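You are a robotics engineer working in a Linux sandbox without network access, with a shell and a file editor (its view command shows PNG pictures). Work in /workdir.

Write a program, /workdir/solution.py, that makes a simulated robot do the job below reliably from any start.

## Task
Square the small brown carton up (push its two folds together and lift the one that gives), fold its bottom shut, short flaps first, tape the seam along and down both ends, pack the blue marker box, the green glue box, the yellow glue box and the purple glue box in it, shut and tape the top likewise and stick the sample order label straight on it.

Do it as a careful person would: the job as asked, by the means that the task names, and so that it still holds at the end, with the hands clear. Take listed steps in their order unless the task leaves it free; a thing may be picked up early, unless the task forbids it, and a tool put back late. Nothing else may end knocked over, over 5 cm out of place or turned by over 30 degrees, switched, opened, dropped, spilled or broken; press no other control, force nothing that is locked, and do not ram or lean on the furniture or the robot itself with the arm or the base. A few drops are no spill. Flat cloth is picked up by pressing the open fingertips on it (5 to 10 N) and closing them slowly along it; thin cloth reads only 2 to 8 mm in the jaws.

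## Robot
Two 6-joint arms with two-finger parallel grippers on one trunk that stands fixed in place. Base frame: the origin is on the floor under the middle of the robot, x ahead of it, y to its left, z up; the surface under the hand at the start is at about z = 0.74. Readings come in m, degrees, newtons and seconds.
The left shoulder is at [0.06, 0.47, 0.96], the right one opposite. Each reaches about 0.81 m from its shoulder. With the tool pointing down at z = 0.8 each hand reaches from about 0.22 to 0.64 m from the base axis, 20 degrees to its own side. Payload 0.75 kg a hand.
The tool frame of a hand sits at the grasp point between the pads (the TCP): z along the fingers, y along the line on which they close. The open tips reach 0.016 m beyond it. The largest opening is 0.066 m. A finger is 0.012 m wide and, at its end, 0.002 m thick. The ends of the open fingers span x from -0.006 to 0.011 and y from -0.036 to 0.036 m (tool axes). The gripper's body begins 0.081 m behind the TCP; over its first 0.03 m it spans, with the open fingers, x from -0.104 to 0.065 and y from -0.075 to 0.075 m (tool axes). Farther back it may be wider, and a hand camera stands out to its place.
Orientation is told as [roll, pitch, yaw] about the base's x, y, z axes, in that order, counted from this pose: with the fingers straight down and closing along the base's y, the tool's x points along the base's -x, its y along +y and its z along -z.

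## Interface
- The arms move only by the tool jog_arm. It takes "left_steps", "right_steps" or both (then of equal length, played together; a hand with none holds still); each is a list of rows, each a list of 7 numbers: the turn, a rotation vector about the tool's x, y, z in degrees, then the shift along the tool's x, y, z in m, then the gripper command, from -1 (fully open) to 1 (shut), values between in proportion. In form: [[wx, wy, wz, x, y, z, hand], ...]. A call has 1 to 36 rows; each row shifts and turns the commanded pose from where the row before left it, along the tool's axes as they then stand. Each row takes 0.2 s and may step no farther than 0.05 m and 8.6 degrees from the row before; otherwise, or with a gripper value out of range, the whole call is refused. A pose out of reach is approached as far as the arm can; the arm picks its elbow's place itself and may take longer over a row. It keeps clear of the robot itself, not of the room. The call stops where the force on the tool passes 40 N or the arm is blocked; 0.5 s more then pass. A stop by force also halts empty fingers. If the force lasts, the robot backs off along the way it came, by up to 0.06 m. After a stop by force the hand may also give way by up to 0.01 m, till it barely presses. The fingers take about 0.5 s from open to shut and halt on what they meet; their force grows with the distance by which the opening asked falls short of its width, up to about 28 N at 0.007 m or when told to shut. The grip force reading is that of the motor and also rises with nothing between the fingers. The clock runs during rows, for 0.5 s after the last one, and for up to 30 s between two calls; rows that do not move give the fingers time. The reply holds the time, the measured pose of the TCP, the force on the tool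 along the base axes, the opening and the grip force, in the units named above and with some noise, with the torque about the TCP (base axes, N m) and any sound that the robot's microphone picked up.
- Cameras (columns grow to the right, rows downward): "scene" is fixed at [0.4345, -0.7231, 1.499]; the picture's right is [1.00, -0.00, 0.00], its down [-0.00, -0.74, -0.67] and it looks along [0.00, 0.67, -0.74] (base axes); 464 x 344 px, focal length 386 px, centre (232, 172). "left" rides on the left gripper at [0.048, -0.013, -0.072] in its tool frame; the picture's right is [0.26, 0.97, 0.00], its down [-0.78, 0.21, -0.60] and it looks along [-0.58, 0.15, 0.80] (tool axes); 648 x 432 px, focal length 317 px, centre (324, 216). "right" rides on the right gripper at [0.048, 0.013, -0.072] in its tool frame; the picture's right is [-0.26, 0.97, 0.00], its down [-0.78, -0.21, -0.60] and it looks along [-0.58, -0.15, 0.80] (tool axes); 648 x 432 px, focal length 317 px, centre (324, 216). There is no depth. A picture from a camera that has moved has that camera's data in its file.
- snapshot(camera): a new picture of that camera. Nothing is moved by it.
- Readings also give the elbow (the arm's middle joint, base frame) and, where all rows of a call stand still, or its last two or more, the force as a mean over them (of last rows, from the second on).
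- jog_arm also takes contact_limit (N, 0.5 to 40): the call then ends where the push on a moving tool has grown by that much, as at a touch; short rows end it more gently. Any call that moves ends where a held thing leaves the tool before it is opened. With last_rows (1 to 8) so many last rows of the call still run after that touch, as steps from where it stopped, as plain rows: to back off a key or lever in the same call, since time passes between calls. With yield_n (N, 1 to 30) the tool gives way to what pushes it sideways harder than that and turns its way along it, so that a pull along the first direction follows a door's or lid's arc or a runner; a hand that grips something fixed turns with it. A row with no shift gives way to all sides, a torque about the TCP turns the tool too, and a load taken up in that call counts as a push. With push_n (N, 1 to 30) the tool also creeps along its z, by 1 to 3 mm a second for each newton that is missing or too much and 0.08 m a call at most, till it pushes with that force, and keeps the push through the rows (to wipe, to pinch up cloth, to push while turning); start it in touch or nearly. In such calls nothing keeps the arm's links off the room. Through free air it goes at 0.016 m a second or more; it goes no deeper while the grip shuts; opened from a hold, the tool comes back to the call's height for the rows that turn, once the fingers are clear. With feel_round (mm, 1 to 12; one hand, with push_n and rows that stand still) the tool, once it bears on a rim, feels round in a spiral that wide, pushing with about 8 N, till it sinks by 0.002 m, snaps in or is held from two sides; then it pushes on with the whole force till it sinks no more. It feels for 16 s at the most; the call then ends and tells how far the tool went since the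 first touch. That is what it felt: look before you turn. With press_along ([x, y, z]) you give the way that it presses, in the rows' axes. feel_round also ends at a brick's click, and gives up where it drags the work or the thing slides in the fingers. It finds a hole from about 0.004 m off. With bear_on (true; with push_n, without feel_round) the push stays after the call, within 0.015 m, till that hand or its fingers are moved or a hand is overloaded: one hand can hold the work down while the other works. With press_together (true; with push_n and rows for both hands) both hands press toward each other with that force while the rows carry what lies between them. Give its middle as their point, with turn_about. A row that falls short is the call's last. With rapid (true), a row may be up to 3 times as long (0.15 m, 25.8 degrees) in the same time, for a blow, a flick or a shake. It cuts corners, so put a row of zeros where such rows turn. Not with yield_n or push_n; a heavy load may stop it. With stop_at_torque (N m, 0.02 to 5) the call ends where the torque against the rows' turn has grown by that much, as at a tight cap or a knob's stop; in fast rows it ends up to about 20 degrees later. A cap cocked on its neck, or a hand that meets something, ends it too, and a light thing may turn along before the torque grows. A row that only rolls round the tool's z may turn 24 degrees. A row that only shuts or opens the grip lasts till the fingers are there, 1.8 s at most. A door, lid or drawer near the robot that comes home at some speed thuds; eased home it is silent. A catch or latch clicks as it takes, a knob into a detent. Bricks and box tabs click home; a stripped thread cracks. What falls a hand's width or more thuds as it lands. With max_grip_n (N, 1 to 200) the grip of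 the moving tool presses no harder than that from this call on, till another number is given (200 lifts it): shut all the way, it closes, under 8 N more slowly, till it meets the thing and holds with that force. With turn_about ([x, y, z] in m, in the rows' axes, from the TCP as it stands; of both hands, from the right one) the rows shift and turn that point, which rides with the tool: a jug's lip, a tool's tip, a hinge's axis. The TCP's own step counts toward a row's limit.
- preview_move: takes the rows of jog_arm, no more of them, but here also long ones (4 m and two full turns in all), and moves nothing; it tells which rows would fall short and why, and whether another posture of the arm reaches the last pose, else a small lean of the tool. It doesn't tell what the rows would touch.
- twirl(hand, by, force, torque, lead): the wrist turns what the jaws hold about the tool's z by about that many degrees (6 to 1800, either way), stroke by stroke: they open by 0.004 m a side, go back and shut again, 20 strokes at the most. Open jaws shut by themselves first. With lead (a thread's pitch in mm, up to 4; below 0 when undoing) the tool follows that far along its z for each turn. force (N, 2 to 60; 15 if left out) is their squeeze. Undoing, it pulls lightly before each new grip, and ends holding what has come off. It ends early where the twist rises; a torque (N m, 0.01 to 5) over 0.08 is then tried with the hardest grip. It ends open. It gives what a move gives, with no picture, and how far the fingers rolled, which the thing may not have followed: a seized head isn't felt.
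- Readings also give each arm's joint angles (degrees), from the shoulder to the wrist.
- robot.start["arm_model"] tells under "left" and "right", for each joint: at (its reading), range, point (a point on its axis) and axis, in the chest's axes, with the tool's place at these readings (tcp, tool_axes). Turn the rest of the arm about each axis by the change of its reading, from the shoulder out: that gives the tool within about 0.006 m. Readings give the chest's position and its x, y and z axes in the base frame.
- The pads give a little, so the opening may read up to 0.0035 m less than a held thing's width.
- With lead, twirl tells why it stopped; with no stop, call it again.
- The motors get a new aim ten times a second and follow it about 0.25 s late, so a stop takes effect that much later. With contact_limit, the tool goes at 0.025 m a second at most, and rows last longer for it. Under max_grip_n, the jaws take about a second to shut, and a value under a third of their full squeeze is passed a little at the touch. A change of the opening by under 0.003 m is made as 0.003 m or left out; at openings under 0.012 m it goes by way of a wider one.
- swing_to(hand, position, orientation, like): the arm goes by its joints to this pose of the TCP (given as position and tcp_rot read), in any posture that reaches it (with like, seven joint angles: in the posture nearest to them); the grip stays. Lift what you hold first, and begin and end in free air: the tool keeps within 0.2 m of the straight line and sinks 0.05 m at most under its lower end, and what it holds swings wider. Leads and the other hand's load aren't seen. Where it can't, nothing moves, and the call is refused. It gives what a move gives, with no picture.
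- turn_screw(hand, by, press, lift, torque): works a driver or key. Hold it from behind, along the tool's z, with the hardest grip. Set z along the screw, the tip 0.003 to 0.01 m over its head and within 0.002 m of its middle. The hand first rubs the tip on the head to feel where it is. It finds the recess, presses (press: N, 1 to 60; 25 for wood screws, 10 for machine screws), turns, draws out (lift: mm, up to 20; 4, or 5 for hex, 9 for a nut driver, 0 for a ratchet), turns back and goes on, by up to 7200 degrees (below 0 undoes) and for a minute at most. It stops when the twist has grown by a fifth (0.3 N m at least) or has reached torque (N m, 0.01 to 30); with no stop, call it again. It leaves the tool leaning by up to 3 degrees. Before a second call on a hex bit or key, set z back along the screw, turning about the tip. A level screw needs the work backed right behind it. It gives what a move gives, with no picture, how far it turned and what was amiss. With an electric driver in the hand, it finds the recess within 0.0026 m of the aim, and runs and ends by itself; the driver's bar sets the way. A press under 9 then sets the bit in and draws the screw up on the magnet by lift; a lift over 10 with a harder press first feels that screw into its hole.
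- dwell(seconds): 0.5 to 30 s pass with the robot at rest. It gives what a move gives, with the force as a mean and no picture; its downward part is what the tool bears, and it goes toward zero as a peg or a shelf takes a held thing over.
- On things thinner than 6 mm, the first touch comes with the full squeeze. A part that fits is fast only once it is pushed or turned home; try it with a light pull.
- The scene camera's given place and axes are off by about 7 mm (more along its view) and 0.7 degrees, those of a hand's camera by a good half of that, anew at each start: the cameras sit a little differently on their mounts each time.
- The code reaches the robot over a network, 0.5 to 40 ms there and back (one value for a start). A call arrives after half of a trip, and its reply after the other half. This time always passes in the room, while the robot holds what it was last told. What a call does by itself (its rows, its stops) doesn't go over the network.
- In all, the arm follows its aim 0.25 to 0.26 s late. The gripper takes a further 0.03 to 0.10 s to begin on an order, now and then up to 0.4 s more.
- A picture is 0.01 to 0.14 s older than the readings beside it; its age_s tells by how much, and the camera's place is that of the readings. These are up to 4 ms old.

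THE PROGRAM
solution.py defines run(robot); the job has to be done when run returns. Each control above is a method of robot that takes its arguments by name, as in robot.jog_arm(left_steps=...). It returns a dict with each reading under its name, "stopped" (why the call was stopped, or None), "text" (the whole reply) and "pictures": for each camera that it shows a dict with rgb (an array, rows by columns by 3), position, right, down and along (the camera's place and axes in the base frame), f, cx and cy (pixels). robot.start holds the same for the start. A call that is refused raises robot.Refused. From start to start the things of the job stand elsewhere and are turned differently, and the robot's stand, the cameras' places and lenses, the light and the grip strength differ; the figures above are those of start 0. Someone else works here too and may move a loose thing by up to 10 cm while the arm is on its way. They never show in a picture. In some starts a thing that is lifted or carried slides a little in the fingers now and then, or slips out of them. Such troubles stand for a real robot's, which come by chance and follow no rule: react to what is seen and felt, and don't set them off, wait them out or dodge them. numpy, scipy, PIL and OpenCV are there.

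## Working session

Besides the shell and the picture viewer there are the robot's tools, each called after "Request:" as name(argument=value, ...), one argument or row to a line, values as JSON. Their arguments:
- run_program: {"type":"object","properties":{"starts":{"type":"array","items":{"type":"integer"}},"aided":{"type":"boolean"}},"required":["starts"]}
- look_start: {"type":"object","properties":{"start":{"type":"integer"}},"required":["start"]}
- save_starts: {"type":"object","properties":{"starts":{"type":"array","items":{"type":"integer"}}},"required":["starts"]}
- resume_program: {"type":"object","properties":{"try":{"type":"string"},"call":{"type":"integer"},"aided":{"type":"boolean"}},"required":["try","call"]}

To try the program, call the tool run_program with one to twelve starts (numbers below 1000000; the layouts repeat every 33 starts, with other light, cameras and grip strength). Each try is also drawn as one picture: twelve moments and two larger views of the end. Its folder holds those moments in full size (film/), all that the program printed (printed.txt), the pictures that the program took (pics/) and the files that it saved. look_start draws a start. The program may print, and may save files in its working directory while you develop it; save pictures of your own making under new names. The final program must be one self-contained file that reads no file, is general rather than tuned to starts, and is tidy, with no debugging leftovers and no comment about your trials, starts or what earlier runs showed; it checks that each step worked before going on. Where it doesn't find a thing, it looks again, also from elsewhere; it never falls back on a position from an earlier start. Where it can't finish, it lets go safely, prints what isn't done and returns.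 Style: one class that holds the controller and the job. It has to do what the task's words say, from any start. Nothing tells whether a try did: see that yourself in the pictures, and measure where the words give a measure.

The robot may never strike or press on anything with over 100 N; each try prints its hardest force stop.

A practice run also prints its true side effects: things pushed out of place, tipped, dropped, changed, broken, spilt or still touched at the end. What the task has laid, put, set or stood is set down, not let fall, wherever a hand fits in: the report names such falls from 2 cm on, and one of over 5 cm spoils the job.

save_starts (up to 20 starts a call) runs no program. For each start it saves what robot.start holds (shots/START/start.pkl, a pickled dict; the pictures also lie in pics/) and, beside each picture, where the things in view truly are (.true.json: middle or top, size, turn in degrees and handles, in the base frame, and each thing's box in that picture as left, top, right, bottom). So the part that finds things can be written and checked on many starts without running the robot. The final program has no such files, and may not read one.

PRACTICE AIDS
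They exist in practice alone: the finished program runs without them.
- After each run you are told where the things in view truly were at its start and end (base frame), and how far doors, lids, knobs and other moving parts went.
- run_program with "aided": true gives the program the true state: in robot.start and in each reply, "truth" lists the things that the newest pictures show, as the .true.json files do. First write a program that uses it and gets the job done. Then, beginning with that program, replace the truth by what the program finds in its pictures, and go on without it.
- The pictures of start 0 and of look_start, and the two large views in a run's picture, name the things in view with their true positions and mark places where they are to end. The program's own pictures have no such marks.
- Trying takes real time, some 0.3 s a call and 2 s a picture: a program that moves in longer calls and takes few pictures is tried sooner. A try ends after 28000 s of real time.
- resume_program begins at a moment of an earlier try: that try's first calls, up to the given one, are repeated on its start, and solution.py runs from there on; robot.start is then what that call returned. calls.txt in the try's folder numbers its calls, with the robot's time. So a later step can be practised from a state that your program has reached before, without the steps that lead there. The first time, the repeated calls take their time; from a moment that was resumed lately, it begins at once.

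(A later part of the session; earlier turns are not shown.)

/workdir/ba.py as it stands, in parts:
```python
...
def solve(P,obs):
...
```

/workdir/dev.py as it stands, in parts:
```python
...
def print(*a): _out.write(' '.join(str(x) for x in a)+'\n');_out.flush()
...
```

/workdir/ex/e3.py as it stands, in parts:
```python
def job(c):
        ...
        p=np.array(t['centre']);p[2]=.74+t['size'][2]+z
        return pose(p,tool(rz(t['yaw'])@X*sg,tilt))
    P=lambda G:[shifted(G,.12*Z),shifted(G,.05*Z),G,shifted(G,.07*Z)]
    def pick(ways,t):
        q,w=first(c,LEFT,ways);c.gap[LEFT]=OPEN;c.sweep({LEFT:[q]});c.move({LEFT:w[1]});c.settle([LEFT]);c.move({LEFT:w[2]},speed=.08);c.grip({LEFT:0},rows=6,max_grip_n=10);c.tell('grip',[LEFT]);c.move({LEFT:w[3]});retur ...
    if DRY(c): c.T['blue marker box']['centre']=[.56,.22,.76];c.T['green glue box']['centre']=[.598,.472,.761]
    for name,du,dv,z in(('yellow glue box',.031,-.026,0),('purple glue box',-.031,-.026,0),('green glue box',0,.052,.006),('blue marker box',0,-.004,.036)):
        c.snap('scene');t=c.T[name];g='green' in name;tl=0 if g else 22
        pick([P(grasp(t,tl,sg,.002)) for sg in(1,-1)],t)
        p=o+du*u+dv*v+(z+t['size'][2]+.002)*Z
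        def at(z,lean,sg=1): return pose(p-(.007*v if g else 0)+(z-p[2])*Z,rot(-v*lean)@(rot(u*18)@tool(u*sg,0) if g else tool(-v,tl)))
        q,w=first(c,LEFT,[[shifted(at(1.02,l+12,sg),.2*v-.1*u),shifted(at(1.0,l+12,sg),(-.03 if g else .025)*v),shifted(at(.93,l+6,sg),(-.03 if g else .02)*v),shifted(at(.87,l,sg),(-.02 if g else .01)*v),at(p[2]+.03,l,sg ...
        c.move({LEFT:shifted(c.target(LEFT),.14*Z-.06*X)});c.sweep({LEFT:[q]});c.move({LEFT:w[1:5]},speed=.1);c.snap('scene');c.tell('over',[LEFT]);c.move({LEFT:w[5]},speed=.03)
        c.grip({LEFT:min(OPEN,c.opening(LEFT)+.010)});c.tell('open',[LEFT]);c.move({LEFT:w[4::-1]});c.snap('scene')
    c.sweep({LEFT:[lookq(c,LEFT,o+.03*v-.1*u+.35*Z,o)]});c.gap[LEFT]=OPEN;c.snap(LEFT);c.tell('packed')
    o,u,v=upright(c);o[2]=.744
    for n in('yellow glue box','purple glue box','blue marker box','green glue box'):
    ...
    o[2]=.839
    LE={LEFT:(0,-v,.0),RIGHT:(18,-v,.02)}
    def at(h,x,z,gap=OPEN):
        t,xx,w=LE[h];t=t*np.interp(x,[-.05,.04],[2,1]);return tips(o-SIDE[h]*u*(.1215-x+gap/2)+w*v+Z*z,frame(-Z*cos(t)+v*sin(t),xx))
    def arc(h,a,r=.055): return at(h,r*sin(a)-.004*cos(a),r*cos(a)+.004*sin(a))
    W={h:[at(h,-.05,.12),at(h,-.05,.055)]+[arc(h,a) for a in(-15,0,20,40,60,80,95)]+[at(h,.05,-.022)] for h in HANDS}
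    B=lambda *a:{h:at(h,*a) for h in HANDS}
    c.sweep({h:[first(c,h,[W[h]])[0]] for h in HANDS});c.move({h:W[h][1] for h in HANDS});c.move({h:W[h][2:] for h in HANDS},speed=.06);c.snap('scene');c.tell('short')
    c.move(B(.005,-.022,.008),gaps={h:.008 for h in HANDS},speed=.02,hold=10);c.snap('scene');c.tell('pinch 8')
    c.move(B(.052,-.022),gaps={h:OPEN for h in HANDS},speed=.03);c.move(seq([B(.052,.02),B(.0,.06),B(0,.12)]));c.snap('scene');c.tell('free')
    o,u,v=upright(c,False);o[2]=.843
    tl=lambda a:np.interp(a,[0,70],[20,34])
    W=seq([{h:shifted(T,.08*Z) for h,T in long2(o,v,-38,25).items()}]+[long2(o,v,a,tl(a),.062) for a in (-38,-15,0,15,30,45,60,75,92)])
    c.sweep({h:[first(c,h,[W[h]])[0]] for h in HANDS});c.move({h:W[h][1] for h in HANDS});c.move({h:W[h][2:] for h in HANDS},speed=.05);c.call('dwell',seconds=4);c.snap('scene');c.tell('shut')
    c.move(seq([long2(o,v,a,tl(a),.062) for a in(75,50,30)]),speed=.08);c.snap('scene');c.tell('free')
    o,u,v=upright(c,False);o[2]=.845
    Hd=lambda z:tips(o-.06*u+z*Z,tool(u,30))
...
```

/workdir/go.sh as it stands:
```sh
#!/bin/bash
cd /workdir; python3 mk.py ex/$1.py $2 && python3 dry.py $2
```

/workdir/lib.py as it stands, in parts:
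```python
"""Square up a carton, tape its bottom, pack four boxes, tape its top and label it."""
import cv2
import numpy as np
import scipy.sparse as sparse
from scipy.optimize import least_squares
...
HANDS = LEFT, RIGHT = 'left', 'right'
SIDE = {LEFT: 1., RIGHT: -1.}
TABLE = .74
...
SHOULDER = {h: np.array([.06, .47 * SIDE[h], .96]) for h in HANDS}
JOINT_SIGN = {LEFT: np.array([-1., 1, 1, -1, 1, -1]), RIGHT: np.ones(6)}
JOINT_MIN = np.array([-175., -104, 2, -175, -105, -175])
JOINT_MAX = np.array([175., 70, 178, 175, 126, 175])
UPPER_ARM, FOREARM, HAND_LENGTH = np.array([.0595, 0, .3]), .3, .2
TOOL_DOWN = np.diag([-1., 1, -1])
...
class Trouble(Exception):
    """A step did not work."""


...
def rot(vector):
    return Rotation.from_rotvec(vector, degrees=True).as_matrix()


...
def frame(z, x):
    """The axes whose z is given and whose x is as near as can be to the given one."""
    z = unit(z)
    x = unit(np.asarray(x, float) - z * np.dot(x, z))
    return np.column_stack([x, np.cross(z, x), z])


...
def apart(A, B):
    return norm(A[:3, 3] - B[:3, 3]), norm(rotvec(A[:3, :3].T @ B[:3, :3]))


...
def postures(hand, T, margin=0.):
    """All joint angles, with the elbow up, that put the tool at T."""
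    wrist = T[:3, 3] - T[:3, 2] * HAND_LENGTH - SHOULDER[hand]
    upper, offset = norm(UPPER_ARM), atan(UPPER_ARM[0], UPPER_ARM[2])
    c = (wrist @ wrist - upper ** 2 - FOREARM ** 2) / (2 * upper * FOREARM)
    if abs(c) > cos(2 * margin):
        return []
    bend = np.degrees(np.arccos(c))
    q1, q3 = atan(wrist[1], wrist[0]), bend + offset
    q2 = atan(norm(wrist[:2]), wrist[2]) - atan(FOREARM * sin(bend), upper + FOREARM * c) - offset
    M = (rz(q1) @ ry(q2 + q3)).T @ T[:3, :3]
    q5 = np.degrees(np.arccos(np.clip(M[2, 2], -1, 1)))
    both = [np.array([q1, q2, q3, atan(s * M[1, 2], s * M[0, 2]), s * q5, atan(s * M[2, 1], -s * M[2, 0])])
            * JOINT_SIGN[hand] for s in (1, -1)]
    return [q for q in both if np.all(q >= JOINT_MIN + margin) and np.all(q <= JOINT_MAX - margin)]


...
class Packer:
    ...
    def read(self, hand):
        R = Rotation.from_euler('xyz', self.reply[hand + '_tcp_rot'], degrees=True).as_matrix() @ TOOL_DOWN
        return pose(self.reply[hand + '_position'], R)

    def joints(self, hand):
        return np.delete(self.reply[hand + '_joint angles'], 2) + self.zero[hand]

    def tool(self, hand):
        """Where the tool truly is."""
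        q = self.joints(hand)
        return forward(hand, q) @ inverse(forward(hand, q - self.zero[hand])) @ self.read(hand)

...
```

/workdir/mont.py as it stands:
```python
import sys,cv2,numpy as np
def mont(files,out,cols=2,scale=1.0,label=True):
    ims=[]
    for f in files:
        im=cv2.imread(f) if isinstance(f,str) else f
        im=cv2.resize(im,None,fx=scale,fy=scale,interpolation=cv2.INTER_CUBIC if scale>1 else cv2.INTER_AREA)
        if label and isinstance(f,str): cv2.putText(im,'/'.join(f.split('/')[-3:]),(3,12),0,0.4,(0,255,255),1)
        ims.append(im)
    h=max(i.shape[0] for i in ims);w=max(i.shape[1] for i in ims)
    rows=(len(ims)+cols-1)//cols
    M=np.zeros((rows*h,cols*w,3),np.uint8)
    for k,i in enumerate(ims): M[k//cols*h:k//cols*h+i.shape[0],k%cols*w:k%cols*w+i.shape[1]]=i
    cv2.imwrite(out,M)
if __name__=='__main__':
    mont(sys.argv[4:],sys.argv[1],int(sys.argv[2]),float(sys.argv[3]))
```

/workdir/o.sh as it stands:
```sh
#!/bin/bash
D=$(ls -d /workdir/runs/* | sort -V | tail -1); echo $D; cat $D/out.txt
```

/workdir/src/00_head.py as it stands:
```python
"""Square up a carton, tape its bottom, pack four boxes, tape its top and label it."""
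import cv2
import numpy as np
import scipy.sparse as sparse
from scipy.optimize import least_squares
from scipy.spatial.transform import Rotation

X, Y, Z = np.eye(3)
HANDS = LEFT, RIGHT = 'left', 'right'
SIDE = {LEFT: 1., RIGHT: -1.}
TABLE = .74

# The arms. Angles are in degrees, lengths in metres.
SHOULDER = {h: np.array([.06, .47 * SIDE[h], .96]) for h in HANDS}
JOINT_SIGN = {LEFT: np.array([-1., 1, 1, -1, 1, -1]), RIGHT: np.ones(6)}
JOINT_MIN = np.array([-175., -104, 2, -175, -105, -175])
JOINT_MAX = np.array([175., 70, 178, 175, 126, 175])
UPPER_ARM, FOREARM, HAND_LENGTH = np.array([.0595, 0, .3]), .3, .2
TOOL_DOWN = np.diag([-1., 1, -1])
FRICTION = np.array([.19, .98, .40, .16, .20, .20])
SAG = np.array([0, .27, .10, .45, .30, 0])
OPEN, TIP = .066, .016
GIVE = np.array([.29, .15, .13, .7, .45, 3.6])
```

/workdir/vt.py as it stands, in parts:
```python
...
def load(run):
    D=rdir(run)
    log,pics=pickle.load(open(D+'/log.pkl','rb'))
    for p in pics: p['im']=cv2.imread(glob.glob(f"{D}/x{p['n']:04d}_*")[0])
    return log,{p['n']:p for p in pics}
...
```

```bash
cd /workdir; ./o.sh | cut -c1-150 | head -26;  python3 mont.py v/a.png 5 0.75 $(ls runs/063*/x*scene* | head -20)
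```

```text
/workdir/runs/063_start26
[231] grip L(397,435,768) e(-2,0,-2) F(-3,1,4) g52| B(352,-67,792) y151 t90 BB90 BT-19 FT-19 LT-20 RB98 RT-19 
[236] over L(404,-25,805) e(-1,2,0) F(2,0,1) g52| B(352,-67,792) y151 t90 BB90 BT-19 FB90 FT-19 LB102 LT-20 LW88 RB98 
[238] open L(403,-25,774) e(-3,2,-1) F(-4,5,1) g62| B(353,-69,792) y151 t90 BB90 FB90 FT-19 LB90 LT-20 LW88 RB98 
[245] grip L(562,357,768) e(0,2,-2) F(1,0,7) g52| B(353,-69,792) y151 t90 BB90 BT-19 FT-19 LB90 LT-20 LW88 RB98 
STOP 246 stopped in row 4 (left hand): the held thing left the tool; the commanded pose is now the measured one
[250] over L(349,3,803) e(-2,1,-2) F(1,-2,2) g0| B(353,-69,792) y151 t90 BB90 BT-19 FB90 FT-19 LB90 LW88 RB98 RT-19 
[252] open L(349,4,770) e(-3,1,-5) F(-1,2,2) g10| B(346,-65,792) y151 t90 BB90 FB90 FT-19 LB90 LW88 RB97 RT-19 
[261] grip L(597,471,779) e(-3,1,-5) F(2,0,4) g41| B(344,-64,792) y151 t90 BT-19 FT-19 LT-20 LW88 
[266] over L(411,52,817) e(-2,2,-8) F(6,-9,-2) g41| B(344,-64,792) y151 t90 BB90 BT-19 FB90 FT-19 LB90 LT-20 LW88 RT-19 
[268] open L(414,52,795) e(1,2,0) F(-2,2,6) g51| B(344,-64,792) y151 t90 BB90 BT-19 FB90 FT-19 LB90 LT-20 LW88 RB94 
[277] grip L(558,220,780) e(-1,2,-2) F(1,-1,6) g39| B(344,-64,792) y151 t90 BB90 BT-19 FB90 LB90 LT-20 LW88 RB94 
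[282] over L(388,8,851) e(-1,1,-2) F(-4,5,0) g39| B(344,-64,792) y151 t90 BB90 BT-19 FB90 FT-19 LB90 LT-20 LW88 RB94 
[284] open L(386,6,822) e(-3,-1,-1) F(1,-1,1) g49| B(344,-64,792) y151 t90 BB90 BT-19 FB90 FT-19 LB90 LW88 RB92 
[288] packed L(337,66,1009) e(-1,-1,-3) F(-1,0,2) g49| R(357,-353,1053) e(-3,-3,3) F(0,0,0) g66| B(344,-64,792) y151 t90 BB90 BT-19 FB90 FT-19 LT-20 L
    yellow (30,-29,17) -118.0 6
    purple (-11,385,10) -5.0 0
    blue m (8,-7,61) -119.0 9
    green  (12,54,26) -25.0 2
[293] short L(292,62,836) e(-1,-2,3) F(2,0,5) g66| R(485,-26,837) e(3,-1,5) F(1,-1,5) g66| B(346,-65,792) y151 t90 BB90 BT-19 LB90 LT112 LW88 RB90 RT1
[295] pinch 8 L(283,71,836) e(4,-1,3) F(7,-4,0) g25| R(483,-25,830) e(-12,10,-1) F(-2,6,0) g37| B(347,-64,792) y151 t90 BB90 BT-19 LB90 LT125 LW88 RB9
[298] free L(247,88,972) e(-2,-1,-3) F(0,-1,-4) g66| R(526,-53,967) e(1,-2,-7) F(0,0,-2) g66| B(348,-65,792) y151 t90 BT-19 FB90 FT-19 LB90 LT71 LW88 
STOP 301 stopped in row 15 (left hand): the arm was blocked (hand on something outside); the commanded pose is now the measured one
[303] shut L(471,122,876) e(-1,0,0) F(2,1,-2) g66| R(355,-44,864) e(0,0,1) F(-2,-3,-2) g66| B(362,-35,792) y152 t90 BB90 FB90 LT71 LW90 RB90 RT74 
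STOP 304 stopped in row 8 (left hand): the arm was blocked (hand on something outside); the commanded pose is now the measured one
[305] free L(480,129,874) e(0,0,0) F(5,0,0) g66| R(362,-35,868) e(0,0,0) F(-1,-1,1) g66| B(368,-26,792) y151 t90 BB90 BT4 FB90 FT2 LB90 LT71 LW90 RT74
```

View /workdir/v/a.png

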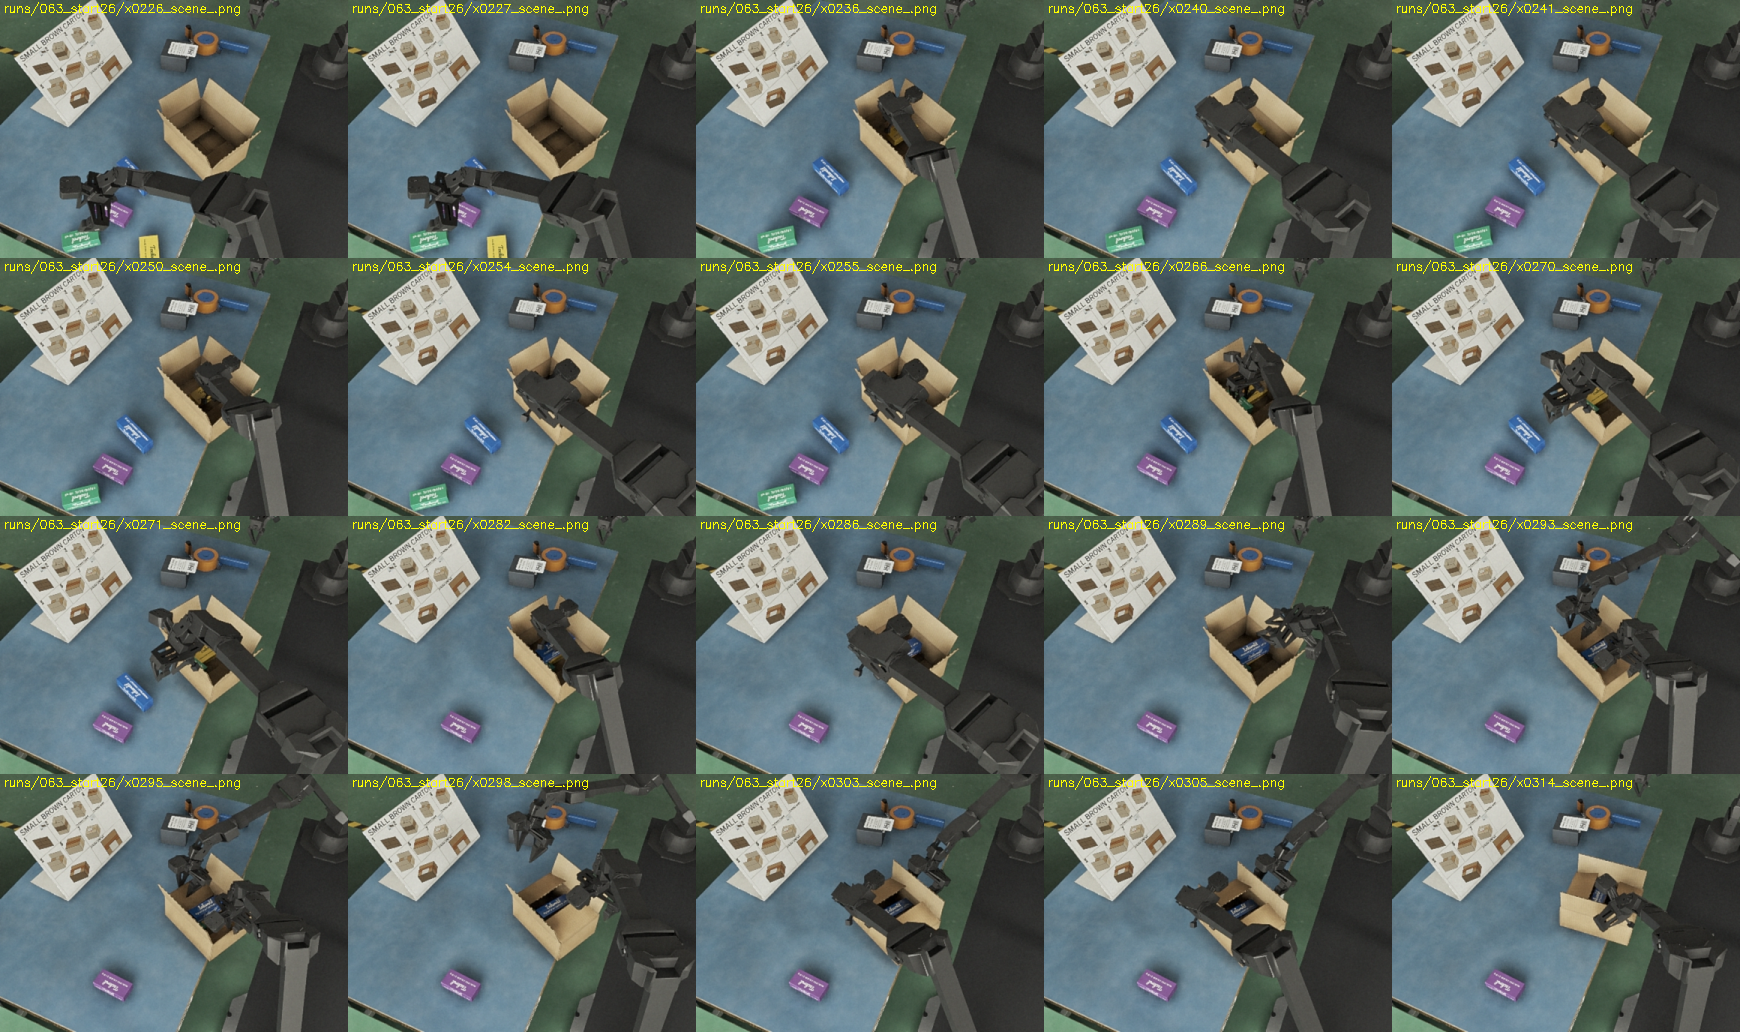

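```bash
cd /workdir; sed -i 's/grasp(t,tl,sg,.002)/grasp(t,tl,sg,-.004)/; s/t\[.size.\]\[2\]+.002)\*Z/t["size"][2]-.004)*Z/; s/speed=.02,hold=10)/speed=.02,hold=10,max_grip_n=200)/' ex/e3.py; ./go.sh e3 061:225
```

```text
resume /workdir/runs/061_start26 225 snapshot
dry ok
```

Request:
resume_program(
  try="runs/061_start26",
  call=225,
  aided=true,
)

```text
start 26: the program ran to its end; ended at 615 s after 123 calls; force stops 0; side effects: sample carton back top is still touched; sample gun is still touched; picture: runs/064_start26/film.png
truly, at the start (base frame, m): small brown carton middle [0.478, -0.049, 0.742], turned -84.0 degrees; blue marker box middle [0.68, 0.209, 0.76], turned -24.0 degrees; small brown carton inside top [0.433, -0.054, 0.828], turned -84.0 degrees; green glue box middle [0.718, 0.331, 0.761], turned 36.0 degrees; yellow glue box middle [0.544, 0.165, 0.754], turned -94.0 degrees; purple glue box middle [0.562, 0.355, 0.754], turned -4.0 degrees; sample order label middle [0.636, -0.388, 0.815], turned -79.0 degrees; small brown carton left bottom flap middle [0.385, -0.024, 0.749], turned to 0.0 degrees (shut 90.0, open 0.0); small brown carton front bottom flap middle [0.385, -0.059, 0.742], turned to 0.0 degrees (shut 90.0, open 0.0); small brown carton back bottom flap middle [0.402, -0.228, 0.752], turned to 0.0 degrees (shut 90.0, open 0.0); small brown carton left wall middle [0.474, -0.015, 0.749], turned to 2.0 degrees (shut 90.0, open 0.0); small brown carton back wall middle [0.496, -0.218, 0.752], turned to 178.0 degrees (shut 90.0, open 0.0); small brown carton left top flap middle [0.564, -0.005, 0.749], turned to 0.0 degrees (shut 90.0, open 0.0); small brown carton front top flap middle [0.571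, -0.04, 0.742], turned to 0.0 degrees (shut 90.0, open 0.0); small brown carton back top flap middle [0.589, -0.209, 0.752], turned to 0.0 degrees (shut 90.0, open 0.0)
truly, at the end (base frame, m): small brown carton middle [0.291, -0.002, 0.792], turned 122.0 degrees; blue marker box middle [0.343, 0.055, 0.803], turned -150.0 degrees; small brown carton inside top [0.365, 0.043, 0.748], turned 122.0 degrees; green glue box middle [0.408, 0.078, 0.768], turned -58.0 degrees; yellow glue box middle [0.352, 0.008, 0.76], turned -148.0 degrees; purple glue box middle [0.318, 0.064, 0.761], turned -146.0 degrees; sample order label middle [0.636, -0.388, 0.815], turned -79.0 degrees; small brown carton back top flap middle [0.463, 0.112, 0.872], turned to -48.6 degrees (shut 90.0, open 0.0); blue tape gun middle [0.296, 0.105, 1.0], turned -37.0 degrees; small brown carton back wall middle [0.435, 0.095, 0.792], turned to 92.2 degrees (shut 90.0, open 0.0); small brown carton left top flap middle [0.403, -0.021, 0.838], turned to 91.9 degrees (shut 90.0, open 0.0); small brown carton right top flap middle [0.317, 0.122, 0.866], turned to 51.4 degrees (shut 90.0, open 0.0); small brown carton back bottom flap middle [0.398, 0.072, 0.742], turned to 90.0 degrees (shut 90.0, open 0.0); small brown carton left wall middle [0.427, -0.057, 0.792], turned to 87.8 degrees (shut 90.0, open 0.0); small brown carton left bottom flap middle [0.403, -0.021, 0.745], turned to 89.7 degrees (shut 90.0, open 0.0); small brown carton front top flap middle [0.291, -0.002, 0.886], turned to 0.3 degrees (shut 90.0, open 0.0)
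truly, parts that move: small brown carton left bottom flap turns from 90 (shut) to 0 (open) degrees: 0 at the start, 0 to 101.6 on the way, 89.7 at the end; small brown carton front bottom flap turns from 90 (shut) to 0 (open) degrees: 0 at the start, 0 to 90.5 on the way, 90 at the end; small brown carton back bottom flap turns from 90 (shut) to 0 (open) degrees: 0 at the start, 0 to 90.4 on the way, 90 at the end; small brown carton left wall turns from 90 (shut) to 0 (open) degrees: 2 at the start, 2 to 87.8 on the way, 87.8 at the end; small brown carton back wall turns from 90 (shut) to 0 (open) degrees: 178 at the start, 92.2 to 178 on the way, 92.2 at the end; small brown carton left top flap turns from 90 (shut) to 0 (open) degrees: 0 at the start, -19.6 to 165.7 on the way, 91.9 at the end; small brown carton front top flap turns from 90 (shut) to 0 (open) degrees: 0 at the start, -19.1 to 7.9 on the way, 0.3 at the end; small brown carton back top flap turns from 90 (shut) to 0 (open) degrees: 0 at the start, -48.6 to 0 on the way, -48.6 at the end
```

```bash
cd /workdir; ./o.sh | cut -c1-170 | grep -v 'grip L\|over L'
```

```text
/workdir/runs/064_start26
[238] open L(403,-26,769) e(-3,1,0) F(-3,3,2) g62| B(352,-67,792) y151 t90 BB90 BT-19 FB90 FT-19 LB90 LT-20 LW88 
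[252] open L(350,1,773) e(-1,-2,4) F(-2,4,6) g62| B(360,-73,792) y151 t90 BT-19 FT-19 LB90 LT-20 LW88 RB94 RT-19 
[269] open L(417,52,794) e(5,2,5) F(4,-3,13) g50| B(359,-73,792) y152 t90 BT-19 FT-19 LB90 LT-20 LW88 RB91 RT-19 
[283] open L(385,7,816) e(-4,0,-1) F(1,-1,2) g49| B(359,-73,792) y152 t90 BT-19 FT-19 LB90 LT-20 LW88 RB90 RT-19 
[287] packed L(336,66,1010) e(-3,0,-2) F(0,-1,2) g49| R(356,-353,1054) e(-4,-3,4) F(0,0,0) g66| B(359,-73,792) y152 t90 FT-19 LT-20 LW88 RT-19 
    yellow (28,-30,16) -118.0 6
    purple (-38,-27,17) -116.0 0
    blue m (-10,-7,60) -119.0 7
    green  (-3,56,24) -28.0 0
[293] short L(305,53,836) e(-1,-1,3) F(0,0,6) g66| R(499,-33,839) e(2,-1,7) F(1,0,6) g66| B(361,-75,792) y152 t90 BB90 BT-19 FB90 LB90 LT109 LW88 RB90 RT112 
STOP 294 stopped in row 8 (right hand): the held thing left the tool; the commanded pose is now the measured one
[295] pinch 8 L(298,61,835) e(0,0,0) F(0,0,2) g30| R(504,-37,832) e(0,0,1) F(-4,-3,0) g9| B(355,-70,792) y152 t90 BB90 BT-19 FB90 LB90 LT166 LW88 RB90 RT125 
[298] free L(261,78,972) e(0,0,-3) F(1,-1,-3) g66| R(540,-59,967) e(1,-1,-7) F(-7,-5,-2) g66| B(355,-70,792) y152 t90 BB90 BT-19 FT-19 LB90 LT92 LW88 RB90 RT69 
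STOP 301 stopped in row 15 (left hand): the arm was blocked (hand on something outside); the commanded pose is now the measured one
[303] shut L(476,122,872) e(0,1,1) F(1,2,-3) g66| R(365,-48,867) e(1,0,2) F(-1,-3,-2) g66| B(374,-41,792) y153 t90 BB90 BT-6 FB90 FT3 LB90 LT92 LW88 RT69 
STOP 304 stopped in row 8 (left hand): the arm was blocked (hand on something outside); the commanded pose is now the measured one
[305] free L(485,127,870) e(0,0,1) F(5,1,0) g66| R(371,-41,872) e(0,0,0) F(-1,-3,2) g66| B(379,-35,792) y152 t90 BB90 BT-4 FB90 FT8 LB90 LT92 LW88 RT69 
[312] hold L(356,72,870) e(-1,-3,8) F(-2,3,25) g66| B(378,-131,793) y176 t90 BB90 BT-10 FB90 FT2 LB90 LT92 RB90 RT81 
{'name': 'blue tape gun', 'centre': [0.545, -0.531, 0.769], 'size': [0.307, 0.125, 0.058], 'yaw': 2.0, 'tilt': 0, 'foot_top_z': [0.74, 0.798], 'handles': [[0.452, -0.552,
[318] at R(491,-551,766) e(1,-1,0) F(2,-1,-5) g50| B(377,-131,793) y176 t90 BB90 BT-10 FT2 LB90 LT92 RB90 RT81 
[319] gun R(491,-550,766) e(0,-1,0) F(4,0,0) g22| B(377,-131,793) y176 t90 BB90 BT-10 FT2 LB90 LT92 RB90 RT81 
phi 130 tw 0 tcp in gun (-54,-17,-3) roller (687,-578,769) tq [0.04, 0.13, -0.01]
[322] lift R(489,-550,840) e(-2,0,-6) F(0,-1,-9) g22| B(377,-131,793) y176 t90 BB90 BT-10 FT2 LB90 LT92 RB90 RT81 
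phi 125 tw -0 tcp in gun (-53,-17,-3) roller (683,-577,822) tq [-0.03, 0.16, 0.04]
[327] near R(504,-114,1099) e(-1,0,-4) F(-5,-5,-7) g22| B(378,-131,792) y176 t90 BB90 BT-11 LB90 LT92 RB90 RT81 
phi 125 tw -2 tcp in gun (-53,-17,-1) roller (520,-106,903) tq [0.13, 0.12, -0.02]
[332] prestart L(356,74,870) e(-2,-2,7) F(-2,4,26) g66| R(549,-25,992) e(0,1,0) F(3,3,-4) g22| B(378,-131,793) y176 t90 BB90 BT-11 LB90 LT92 RB90 RT81 
phi 125 tw -1 tcp in gun (-52,-18,-1) roller (552,-25,796) tq [-0.03, 0.28, 0.01] [0.417 0.043 0.845] [ 0.882 -0.471  0.   ]
[336] press L(355,74,870) e(-2,-2,7) F(-2,4,26) g66| R(523,-7,978) e(-12,12,-9) F(0,-1,-7) g22| B(378,-131,793) y176 t90 BB90 BT-11 LB90 LT92 LW88 RB90 RT81 
      (120,5,-64) phi 124 tw -0 
[338] up L(354,73,870) e(-3,-2,7) F(-5,4,25) g66| R(512,-1,1032) e(-11,11,-9) F(6,1,-6) g22| B(377,-131,793) y176 t90 BB90 BT-11 LB90 LT92 RB90 RT81 
      (119,8,-10) phi 124 tw 2 t
[340] corner L(354,73,869) e(-3,-2,7) F(-4,3,24) g66| R(502,1,1038) e(0,2,-17) F(9,10,-2) g22| B(377,-131,793) y176 t90 BB90 BT-11 LB90 LT92 RB90 RT81 
      (130,0,-1) phi 124 tw 1 t
[343] top L(354,74,869) e(-3,-1,6) F(-4,3,24) g66| R(404,48,1040) e(0,-4,-10) F(4,1,-3) g22| B(385,-129,793) y178 t90 BB90 BT-13 LB90 LT98 RB90 RT82 
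      (25,-21,0) phi 129 tw 0 t
[346] hold L(494,92,884) e(7,2,29) F(4,7,33) g66| R(399,49,1050) e(-5,-3,0) F(1,0,-4) g22| B(291,-2,792) y122 t90 BB90 BT-48 LB90 LT92 LW88 RT69 
[348] edge R(251,136,1024) e(25,-10,-2) F(7,-16,1) g23| B(291,-2,792) y122 t90 BB90 BT-49 LB90 LT92 LW88 RT51 
      (-64,-21,24) phi 130 tw 6 t
Traceback (most recent call last):
  File "solution.py", line 352, in run
    try: job(c)
         ~~~^^^
  File "solution.py", line 543, in job
    c.move({RIGHT:[at(-.133,.009,46),at(-.142,.0,43),at(-.14,-.008,42)]},speed=.03,pushes={RIGHT:0*Z});tell('corner',hands=[RIGHT])
    ~~~~~~^^^^^^^^^^^^^^^^^^^^^^^^^^^^^^^^^^^^^^^^^^^^^^^^^^^^^^^^^^^^^^^^^^^^^^^^^^^^^^^^^^^^^^^^^^^^
  File "solution.py", line 256, in move
    raise Trouble(f'the {hand} arm cannot follow its way')
<run_path>.Trouble: the right arm cannot follow its way
```

```bash
cd /workdir
cat ex/cal.py ba.py; python3 - <<'E'
import pickle,glob
for d in glob.glob('runs/014*'):
    l,p=pickle.load(open(d+'/log.pkl','rb'));print(d,len(p),p[0].keys(),[x['c'][0] for x in p].count('l'))
E
```

```text
def job(c):
    rng=np.random.default_rng(int(c.last['left_position'][0]*1e4))
    c.snap('scene');o=np.array(c.T['small brown carton']['centre']) if 'small brown carton' in c.T else np.array([.4,0,.74])
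    park={h:min(ik(h,[.3,s*.5,1.1],rpy([0,0,0])),key=lambda x:np.abs(x-c.q(h)).sum()) for h,s in zip(HANDS,(1,-1))}
    c.play({h:jpath(c,h,park[h]) for h in HANDS})
    def ok(h,q):
        p,R,e,w=fk(h,q,True)
        pts=[p,w,p-R[:,2]*.1,p-R[:,2]*.1-R[:,0]*.11]
        return all(x[2]>.87 and x[0]<o[0]+.1 and (x[0]>.27 or x[2]>1.0) for x in pts) and np.all(q>LO+8) and np.all(q<HI-8) and q[2]>25 and abs(q[4])>15
    for h,s in zip(HANDS,(1,-1)):
        q=park[h];n=0
        while n<36:
            p=np.array([rng.uniform(.3,.56),s*rng.uniform(-.1,.42),rng.uniform(.87,1.1)])
            tg=np.array([o[0]+rng.uniform(-.0,.3),o[1]+rng.uniform(-.25,.3),.74])
            d=unit(tg-p);x=rng.normal(size=3);A=frame(d,x);Rc=frame([-.58,s*.15,.8],[1,0,0]);R=A@Rc.T
            S=[x for x in ik(h,p,R) if np.abs(x-q).max()<100 and all(ok(h,q+(x-q)*t) for t in np.linspace(.1,1,10))]
            if not S: continue
            q=S[0];n+=1
            P=jpath(c,h,q);c.play({h:P+[P[-1]]*2});c.snap(h)
        up=c.cmd[h][0].copy();up[2]=max(up[2],1.05)
        c.play({h:jpath(c,h,park[h])})
    pickle.dump(c.T,open('T.pkl','wb'))
from an1 import *
import scipy.sparse as sp,scipy.sparse.linalg as spl,sys,time
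def camR(c): return np.c_[c['right'],c['down'],c['along']]
def tracks(P):
    sift=cv2.SIFT_create(contrastThreshold=.02,enable_precise_upscale=True)
    M={}
    for h in ('left','right'):
        S=np.array([p['im'].max(2) for p in P if p['c']==h],float);m=(np.percentile(S,60,axis=0)<80).astype(np.uint8)
        m=cv2.dilate(cv2.morphologyEx(m,cv2.MORPH_CLOSE,np.ones((25,25))),np.ones((11,11)));M[h]=1-m
    cv2.imwrite('v/b.png',np.hstack([M['left'],M['right']])*255)
    for p in P:
        k,d=sift.detectAndCompute(cv2.cvtColor(p['im'],cv2.COLOR_BGR2GRAY),M[p['c']]);c=p['cam']
        p['uv']=(np.array([x.pt for x in k])+.5-[c['cx'],c['cy']])/c['f'];d=np.sqrt(d/d.sum(1,keepdims=True));p['d']=d
    par={}
    def find(a):
        while par.setdefault(a,a)!=a: par[a]=par[par[a]];a=par[a]
        return a
    npair=0
    for i,a in enumerate(P):
        for j,b in enumerate(P[:i]):
            if a['cam']['along']@b['cam']['along']<.3: continue
            S=a['d']@b['d'].T;k=S.argmax(1);s1=S[np.arange(len(k)),k];mut=S.argmax(0)[k]==np.arange(len(k));S[np.arange(len(k)),k]=0
            ok=np.flatnonzero(mut&((1-s1)<.55*(1-S.max(1))))
            if len(ok)<15: continue
            ra=np.c_[a['uv'][ok],np.ones(len(ok))]@camR(a['cam']).T;rb=np.c_[b['uv'][k[ok]],np.ones(len(ok))]@camR(b['cam']).T
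            ra/=np.linalg.norm(ra,axis=1)[:,None];rb/=np.linalg.norm(rb,axis=1)[:,None];t=a['cam']['position']-b['cam']['position'];t/=np.linalg.norm(t)
            ok=ok[np.abs(np.cross(ra,rb)@t)<.15]
            if len(ok)<15: continue
            E,m=cv2.findEssentialMat(a['uv'][ok],b['uv'][k[ok]],np.eye(3),cv2.USAC_ACCURATE,.999,1/317)
            if m is None or m.sum()<15: continue
            npair+=1
            for x in ok[m.ravel()>0]: par[find((i,x))]=find((j,k[x]))
    T={}
    for a in list(par): T.setdefault(find(a),[]).append(a)
    T=[t for t in T.values() if len(t)>=3 and len({a[0] for a in t})==len(t)]
    return [(n,i,*P[i]['uv'][x]) for n,t in enumerate(T) for i,x in t],npair
def solve(P,obs):
    obs=np.array(obs);pi=obs[:,0].astype(int);ci=obs[:,1].astype(int);uv=obs[:,2:];N=pi.max()+1;n=len(P)
    R0=np.array([camR(p['cam']) for p in P]);t0=np.array([p['cam']['position'] for p in P]);R=R0.copy();t=t0.copy();o=t0.mean(0)
    first=np.array([np.flatnonzero(pi==k)[0] for k in range(N)])
    r=np.einsum('nij,nj->ni',R[ci[first]],np.c_[uv[first],np.ones(N)]);r/=np.linalg.norm(r,axis=1)[:,None]
    rho=np.clip(-r[:,2]/(t[ci[first],2]-.76),.3,4);a=t0[ci[first]]
    for it in range(45):
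        sc=max(1,30*.8**it)/317
        X=r[pi]+rho[pi,None]*(a[pi]-t[ci]);Y=np.einsum('nji,nj->ni',R[ci],X);z=np.maximum(Y[:,2],.05);e=Y[:,:2]/z[:,None]-uv
        J=np.zeros((len(z),2,3));J[:,0,0]=J[:,1,1]=1/z;J[:,:,2]=-Y[:,:2]/z[:,None]**2;J=np.einsum('nij,nkj->nik',J,R[ci])
        w=317/np.sqrt(1+(e**2).sum(1)/sc**2)/(sc*317)
        b1=np.cross(r,[.3,.5,.81]);b1/=np.linalg.norm(b1,axis=1)[:,None];b2=np.cross(r,b1)
        Jc=np.concatenate([-J*rho[pi,None,None],np.cross(J,X[:,None,:])],2)*w[:,None,None]
        Jp=J@np.stack([b1[pi],b2[pi],a[pi]-t[ci]],2)*w[:,None,None];ew=(e*w[:,None]).ravel()
        rows=np.arange(2*len(z)).reshape(-1,2,1)
        A=sp.csr_matrix((Jc.ravel(),(np.broadcast_to(rows,Jc.shape).ravel(),np.broadcast_to(ci[:,None,None]*6+np.arange(6),Jc.shape).ravel())),shape=(2*len(z),6*n))
        B=sp.csr_matrix((Jp.ravel(),(np.broadcast_to(rows,Jp.shape).ravel(),np.broadcast_to(pi[:,None,None]*3+np.arange(3),Jp.shape).ravel())),shape=(2*len(z),3*N))
        V=np.zeros((N,3,3));np.add.at(V,pi,np.einsum('nki,nkj->nij',Jp,Jp));V+=np.eye(3)*1e-1
        Vi=sp.bsr_matrix((np.linalg.inv(V),np.arange(N),np.arange(N+1)))
        pw=np.tile(np.r_[[1/.02]*3,[1/.1]*3]**2,n);pe=np.c_[t-t0,Rot.from_matrix(R@R0.transpose(0,2,1)).as_rotvec()].ravel()
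        W=A.T@B;H=(A.T@A-W@Vi@W.T).toarray()+np.diag(pw);g=A.T@ew-W@(Vi@(B.T@ew))+pw*pe
        dc=-np.linalg.solve(H,g);dp=-(Vi@(B.T@ew+W.T@dc)).reshape(-1,3);dc=dc.reshape(-1,6)
        t+=dc[:,:3];R=Rot.from_rotvec(dc[:,3:]).as_matrix()@R;r+=b1*dp[:,:1]+b2*dp[:,1:2];r/=np.linalg.norm(r,axis=1)[:,None];rho=np.clip(rho+dp[:,2],-.2,12)
    en=np.linalg.norm(e,axis=1)*317
    return t,R,np.bincount(ci[en<1],minlength=n),np.median(en),a+r/rho[:,None],rho
if __name__=='__main__':
    for run in sys.argv[1:]:
        log,pics=load(run);P=[p for p in pics.values() if p['c']!='scene'];t0=time.time()
        obs,npair=tracks(P);t,R,cnt,med,X,rho=solve(P,obs)
        print(run,'pairs',npair,'obs',len(obs),'median px',med,'min cnt',np.sort(cnt)[:8],'rho hist',np.histogram(rho,[-1,-.05,.05,.2,.5,1,2,20])[0],time.time()-t0)
        for p in P: p.pop('im');p.pop('d')
        pickle.dump((P,obs,t,R,cnt,X,rho),open(f'v/ba_{run}.pkl','wb'))
runs/014_start13 73 dict_keys(['n', 'c', 'tag', 'cam', 'r', 'truth', 'cmd']) 36
runs/014_start19 73 dict_keys(['n', 'c', 'tag', 'cam', 'r', 'truth', 'cmd']) 36
runs/014_start26 73 dict_keys(['n', 'c', 'tag', 'cam', 'r', 'truth', 'cmd']) 36
```

```bash
cd /workdir; mkdir -p old; cp -r src old/src1; cp dev.py old/dev1.py; cat > src/05_math.py <<'E'


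class Trouble(Exception):
    """A step did not work."""


# ---- Geometry


def sin(a):
    return np.sin(np.radians(a))


def cos(a):
    return np.cos(np.radians(a))


def atan(y, x):
    return np.degrees(np.arctan2(y, x))


def wrap(a, period=360.):
    return (a + period / 2) % period - period / 2


def norm(v):
    return np.sqrt(np.sum(np.square(v), axis=-1))


def unit(v):
    return np.asarray(v, float) / (norm(v)[..., None] + 1e-12)


def spin(axis, a):
    R, i, j = np.zeros(np.shape(a) + (3, 3)), (axis + 1) % 3, (axis + 2) % 3
    R[..., axis, axis], R[..., i, i], R[..., j, i] = 1, cos(a), sin(a)
    R[..., j, j], R[..., i, j] = R[..., i, i], -R[..., j, i]
    return R


rx, ry, rz = (partial(spin, axis) for axis in range(3))


def rot(vector):
    return cv2.Rodrigues(np.radians(vector))[0]


def rotvec(R):
    return np.degrees(cv2.Rodrigues(R)[0].ravel())


def frame(z, x):
    """The axes whose z is given and whose x is as near as can be to the given one."""
    z = unit(z)
    x = unit(np.asarray(x, float) - z * np.dot(x, z))
    return np.column_stack([x, np.cross(z, x), z])


def pose(p=(0, 0, 0), R=np.eye(3)):
    T = np.zeros(R.shape[:-2] + (4, 4))
    T[..., :3, :3], T[..., :3, 3], T[..., 3, 3] = R, p, 1
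    return T


def flat_pose(x, y, yaw, z=TABLE):
    return pose([x, y, z], rz(yaw))


def heading(T):
    return atan(T[1, 0], T[0, 0])


def inverse(T):
    return pose(-T[:3, :3].T @ T[:3, 3], T[:3, :3].T)


def carry(T, points):
    points = np.asarray(points, float)
    return points @ T[..., :3, :3].swapaxes(-1, -2) + (T[..., None, :3, 3] if points.ndim > 1 else T[..., :3, 3])


def shifted(T, step):
    return pose(T[:3, 3] + step, T[:3, :3])


def turned(T, vector, about):
    R = rot(vector)
    return pose(about - R @ about, R) @ T


def blend(A, B, t):
    return pose(A[:3, 3] + t * (B[:3, 3] - A[:3, 3]), A[:3, :3] @ rot(t * rotvec(A[:3, :3].T @ B[:3, :3])))


def apart(A, B):
    return norm(A[:3, 3] - B[:3, 3]), norm(rotvec(A[:3, :3].T @ B[:3, :3]))


# ---- The arms


def chain(hand, q):
    """The tool's pose, the joints' axes and a point on each of them, for one posture or many."""
    q = np.moveaxis(q * JOINT_SIGN[hand], -1, 0)
    waist = rz(q[0])
    upper, fore = waist @ ry(q[1]), waist @ ry(q[1] + q[2])
    rolled = fore @ rz(q[3])
    tool = rolled @ ry(q[4]) @ rz(q[5])
    elbow = SHOULDER[hand] + upper @ UPPER_ARM
    shoulder, wrist = np.broadcast_to(SHOULDER[hand], elbow.shape), elbow + fore[..., 2] * FOREARM
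    axes = np.stack([waist[..., 2], waist[..., 1], waist[..., 1], fore[..., 2], rolled[..., 1], tool[..., 2]], -2)
    return (pose(wrist + tool[..., 2] * HAND_LENGTH, tool), axes * JOINT_SIGN[hand][:, None],
            np.stack([shoulder] * 2 + [elbow] + [wrist] * 3, -2))


def forward(hand, q):
    return chain(hand, q)[0]


def postures(hand, T, margin=0.):
    """All joint angles, with the elbow up, that put the tool at T."""
    wrist = T[:3, 3] - T[:3, 2] * HAND_LENGTH - SHOULDER[hand]
    upper, offset = norm(UPPER_ARM), atan(UPPER_ARM[0], UPPER_ARM[2])
    c = (wrist @ wrist - upper ** 2 - FOREARM ** 2) / (2 * upper * FOREARM)
    if abs(c) > cos(4 * margin):
        return []
    bend = np.degrees(np.arccos(c))
    q1, q3 = atan(wrist[1], wrist[0]), bend + offset
    q2 = atan(norm(wrist[:2]), wrist[2]) - atan(FOREARM * sin(bend), upper + FOREARM * c) - offset
    M = (rz(q1) @ ry(q2 + q3)).T @ T[:3, :3]
    q5 = atan(norm(M[:2, 2]), M[2, 2])
    both = [np.array([q1, q2, q3, atan(s * M[1, 2], s * M[0, 2]), s * q5, atan(s * M[2, 1], -s * M[2, 0])])
            * JOINT_SIGN[hand] for s in (1, -1)]
    return [q for q in both if (q >= JOINT_MIN + margin).all() and (q <= JOINT_MAX - margin).all()]


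def nearest_posture(hand, T, q, margin=0.):
    return min(postures(hand, T, margin), key=lambda p: np.abs(p - q).sum(), default=None)
E
sed -i 's/^import cv2/from functools import partial\nfrom itertools import combinations, product\nfrom types import SimpleNamespace\n\nimport cv2/; s/^import scipy.sparse as sparse/from scipy.sparse import coo_matrix, csgraph/' src/00_head.py
cat > t_cal.py <<'E'
from lib import *
import pickle,glob,time,sys
np.set_printoptions(precision=2,suppress=True,linewidth=200)
SIGMA=np.array([1.5,.7,.7,4,2,3,.004,.004,.004,.4,.4,.4])
def load(run):
    d=glob.glob('runs/'+run)[0];log,pics=pickle.load(open(d+'/log.pkl','rb'));V=[]
    for p in pics:
        if p['c']=='scene': continue
        h=p['c'];c=p['cam'];r=p['r']
        im=cv2.imread(glob.glob(d+f"/x{p['n']:04d}*png")[0] if glob.glob(d+f"/x{p['n']:04d}*png") else glob.glob(d+f"/x*{p['n']}_*png")[0])
        T=pose(r[h+'_position'],Rotation.from_euler('xyz',r[h+'_tcp_rot'],degrees=True).as_matrix()@TOOL_DOWN)
        V.append(SimpleNamespace(hand=h,q=np.delete(r[h+'_joint angles'],2),read=pose(c['position'],np.c_[c['right'],c['down'],c['along']]),tool=T,f=c['f'],centre=np.array([c['cx'],c['cy']])-.5,rgb=im[:,:,::-1]))
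    sift=cv2.SIFT_create(contrastThreshold=.02,enable_precise_upscale=True)
    for h in HANDS:
        S=np.array([v.rgb.max(2) for v in V if v.hand==h],float);m=(np.percentile(S,60,axis=0)<80).astype(np.uint8)
        m=1-cv2.dilate(cv2.morphologyEx(m,cv2.MORPH_CLOSE,np.ones((25,25))),np.ones((11,11)))
        for v in V:
            if v.hand==h:
                k,d=sift.detectAndCompute(cv2.cvtColor(np.ascontiguousarray(v.rgb),cv2.COLOR_RGB2GRAY),m)
                v.rays=np.c_[(np.array([x.pt for x in k])-v.centre)/v.f,np.ones(len(k))];v.keys=np.sqrt(d/d.sum(1,keepdims=True))
    return V
def tracks(views):
    first=np.cumsum([0]+[len(v.rays) for v in views]);links=[]
    for (i,a),(j,b) in combinations(enumerate(views),2):
        alike=a.keys@b.keys.T;best=alike.argmax(1);second,top=np.partition(alike,-2)[:,-2:].T
        ra,rb=unit(a.rays@a.read[:3,:3].T),unit(b.rays[best]@b.read[:3,:3].T)
        k=np.flatnonzero((alike.argmax(0)[best]==np.arange(len(best)))&(1-top<.6*(1-second))&(np.abs(np.cross(ra,rb)@unit(a.read[:3,3]-b.read[:3,3]))<.2))
        if len(k)>=12:
            good=cv2.findEssentialMat(a.rays[k,:2],b.rays[best[k],:2],np.eye(3),cv2.USAC_ACCURATE,.999,1/a.f)[1]
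            if good is not None and good.sum()>=10:
                k=k[good.ravel()>0];links.append([first[i]+k,first[j]+best[k]])
    a,b=np.hstack(links)
    track=csgraph.connected_components(coo_matrix((np.ones(len(a)),(a,b)),shape=(first[-1],)*2),directed=False)[1]
    view=np.repeat(np.arange(len(views)),np.diff(first));keep=np.bincount(track)[track]>1
    return np.unique(track[keep],return_inverse=True)[1],view[keep],unit(np.vstack([v.rays for v in views])[keep])
def camera(v,e):
    return forward(v.hand,v.q+e[:6])@inverse(forward(v.hand,v.q))@v.read@pose(e[6:9],rot(e[9:]))
def calibrate(views):
    track,view,rays=tracks(views);gather=coo_matrix((np.ones(len(track)),(track,np.arange(len(track))))).tocsr()
    def misses(x,weight):
        errors=dict(zip(HANDS,x.reshape(2,-1)*SIGMA));T=np.array([camera(v,errors[v.hand]) for v in views])[view]
        d,o=np.einsum('nij,nj->ni',T[:,:3,:3],rays),T[:,:3,3]
        across=(np.eye(3)-d[:,:,None]*d[:,None,:])*weight[:,None,None]**2
        points=np.linalg.solve((gather@across.reshape(-1,9)).reshape(-1,3,3)+1e-9*np.eye(3),(gather@(across@o[:,:,None])[:,:,0])[:,:,None])[:,:,0]
        return np.cross(unit(points[track]-o),d)*317,points
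    x=np.zeros(24);weight=np.ones(len(track))
    for scale in np.r_[np.geomspace(30,.5,14),.5,.5]:
        weight=1/np.hypot(scale,norm(misses(x,weight)[0]))
        f=lambda x:np.r_[(misses(x,weight)[0]*weight[:,None]).ravel(),x]
        r=f(x);J=np.array([f(x+1e-3*e)-r for e in np.eye(24)]).T/1e-3
        x=x-np.linalg.solve(J.T@J,J.T@r)
    m,P=misses(x,weight)
    return dict(zip(HANDS,x.reshape(2,-1)*SIGMA)),np.median(norm(m)),len(track),np.linalg.inv(J.T@J),P
def tool(d,a): return frame(d*sin(a)-Z*cos(a),-d*cos(a)-Z*sin(a))
def tests(h):
    s=SIDE[h];return np.array([postures(h,pose(p*np.array([1,s,1]),tool(d*np.array([1,s,1]),a)))[0] for p,d,a in(([.45,.15,.76],-Y,20),([.35,.3,.76],-Y,20),([.3,.05,.85],X,20),([.45,.05,.85],-Y,30),([.4,.1,.84],-Y,80))])
if __name__=='__main__':
  for run in ('014_start26','014_start19','014_start13'):
    V=load(run);t=time.time();ref,med,n,C,P=calibrate(V);print(run,med,n,time.time()-t,[ref[h]*np.r_[[1]*6,[1e3]*3,[1]*3] for h in HANDS],'table',np.percentile(P[(abs(P[:,2]-.74)<.004),2],50))
    for k,N in product(range(2),(6,9,12)):
        S=[v for h in HANDS for v in [v for v in V if v.hand==h][k::36//N]];t=time.time();e,med,n,C,P=calibrate(S)
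        print('  ',N,'%.2f'%med,n,'%.1fs'%(time.time()-t),[np.abs((forward(h,tests(h)+e[h][:6])-forward(h,tests(h)+ref[h][:6]))[:,:3,3]).max(0)*1e3 for h in HANDS])
E
python3 mk.py lib; python3 t_cal.py
```

```text
014_start26 2.127662044873579 31480 23.599591732025146 [array([ 1.09, -0.54,  0.47, -3.8 , -0.43, -0.46,  5.96, -5.43, 15.36,  0.23,  0.08, -1.3 ]), array([ 0.58,  0.55, -0.45, -2.08, -0.18,  0.09, -1.05, -5.53, -3.45,  0.15, -0.76,  1.65])] table 0.7406011665681084
   6 0.70 4215 1.7s [array([1.84, 2.9 , 8.58]), array([3.64, 6.08, 9.27])]
   9 0.46 4316 2.5s [array([4.09, 4.23, 4.4 ]), array([2.12, 2.64, 2.28])]
   12 0.60 9073 4.1s [array([2.16, 2.46, 2.24]), array([3.86, 4.31, 3.37])]
   6 0.37 1478 1.3s [array([2.48, 3.47, 3.41]), array([2.68, 1.54, 3.64])]
   9 0.41 3337 2.2s [array([5.18, 4.72, 6.03]), array([4.43, 1.16, 0.46])]
   12 1.40 5665 3.7s [array([4.19, 2.42, 8.02]), array([5.27, 1.77, 0.59])]
014_start19 1.9514139346299615 32943 22.485414743423462 [array([ -1.45,  -2.4 ,   1.76,   3.17,  -0.05, -12.69, -10.71,  -0.82,  11.49,   0.36,   7.69,  -9.8 ]), array([-1.21, -0.04,  0.15,  2.99,  0.46, -0.24,  1.55, -5.35, -2.13, -0.01, -0.09,  0.02])] table 0.7390569567508849
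   6 0.31 2350 1.3s [array([ 5.92,  1.62, 16.43]), array([5.08, 4.33, 1.62])]
   9 0.52 5172 2.6s [array([ 6.01,  1.  , 21.71]), array([2.9 , 1.52, 8.83])]
   12 0.52 6762 3.7s [array([ 8.32,  3.05, 15.32]), array([1.28, 2.06, 4.38])]
   6 0.31 2934 1.4s [array([3.05, 2.49, 8.8 ]), array([3.12, 1.61, 1.21])]
   9 0.27 4410 2.2s [array([ 5.18,  3.04, 13.52]), array([2.45, 2.06, 0.87])]
   12 0.44 7379 3.8s [array([ 4.85,  3.42, 12.84]), array([2.57, 1.64, 1.45])]
014_start13 3.7724478739674017 38117 34.03989124298096 [array([ 1.39,  1.03, -1.36, -4.87, -2.18,  5.54,  4.85,  4.07, -5.12,  0.06, -2.58,  2.47]), array([-0.6 ,  0.25, -0.49,  0.75, -0.44, -3.54,  9.15, -1.14,  5.79,  0.73, -1.4 ,  1.65])] table 0.7402505493517029
   6 0.29 3533 1.8s [array([6.65, 3.76, 9.88]), array([1.05, 0.84, 5.49])]
   9 0.46 5718 3.2s [array([9.14, 6.24, 6.42]), array([1.72, 3.22, 5.24])]
   12 0.43 9527 5.3s [array([4.51, 3.89, 7.49]), array([2.26, 1.86, 5.62])]
   6 0.55 2444 1.8s [array([1.04, 2.28, 2.53]), array([3.03, 4.34, 3.68])]
   9 0.76 4378 2.8s [array([13.41, 10.82,  9.09]), array([6.79, 5.4 , 5.43])]
   12 1.62 8217 5.0s [array([5.26, 1.56, 6.76]), array([2.11, 1.47, 0.91])]
```

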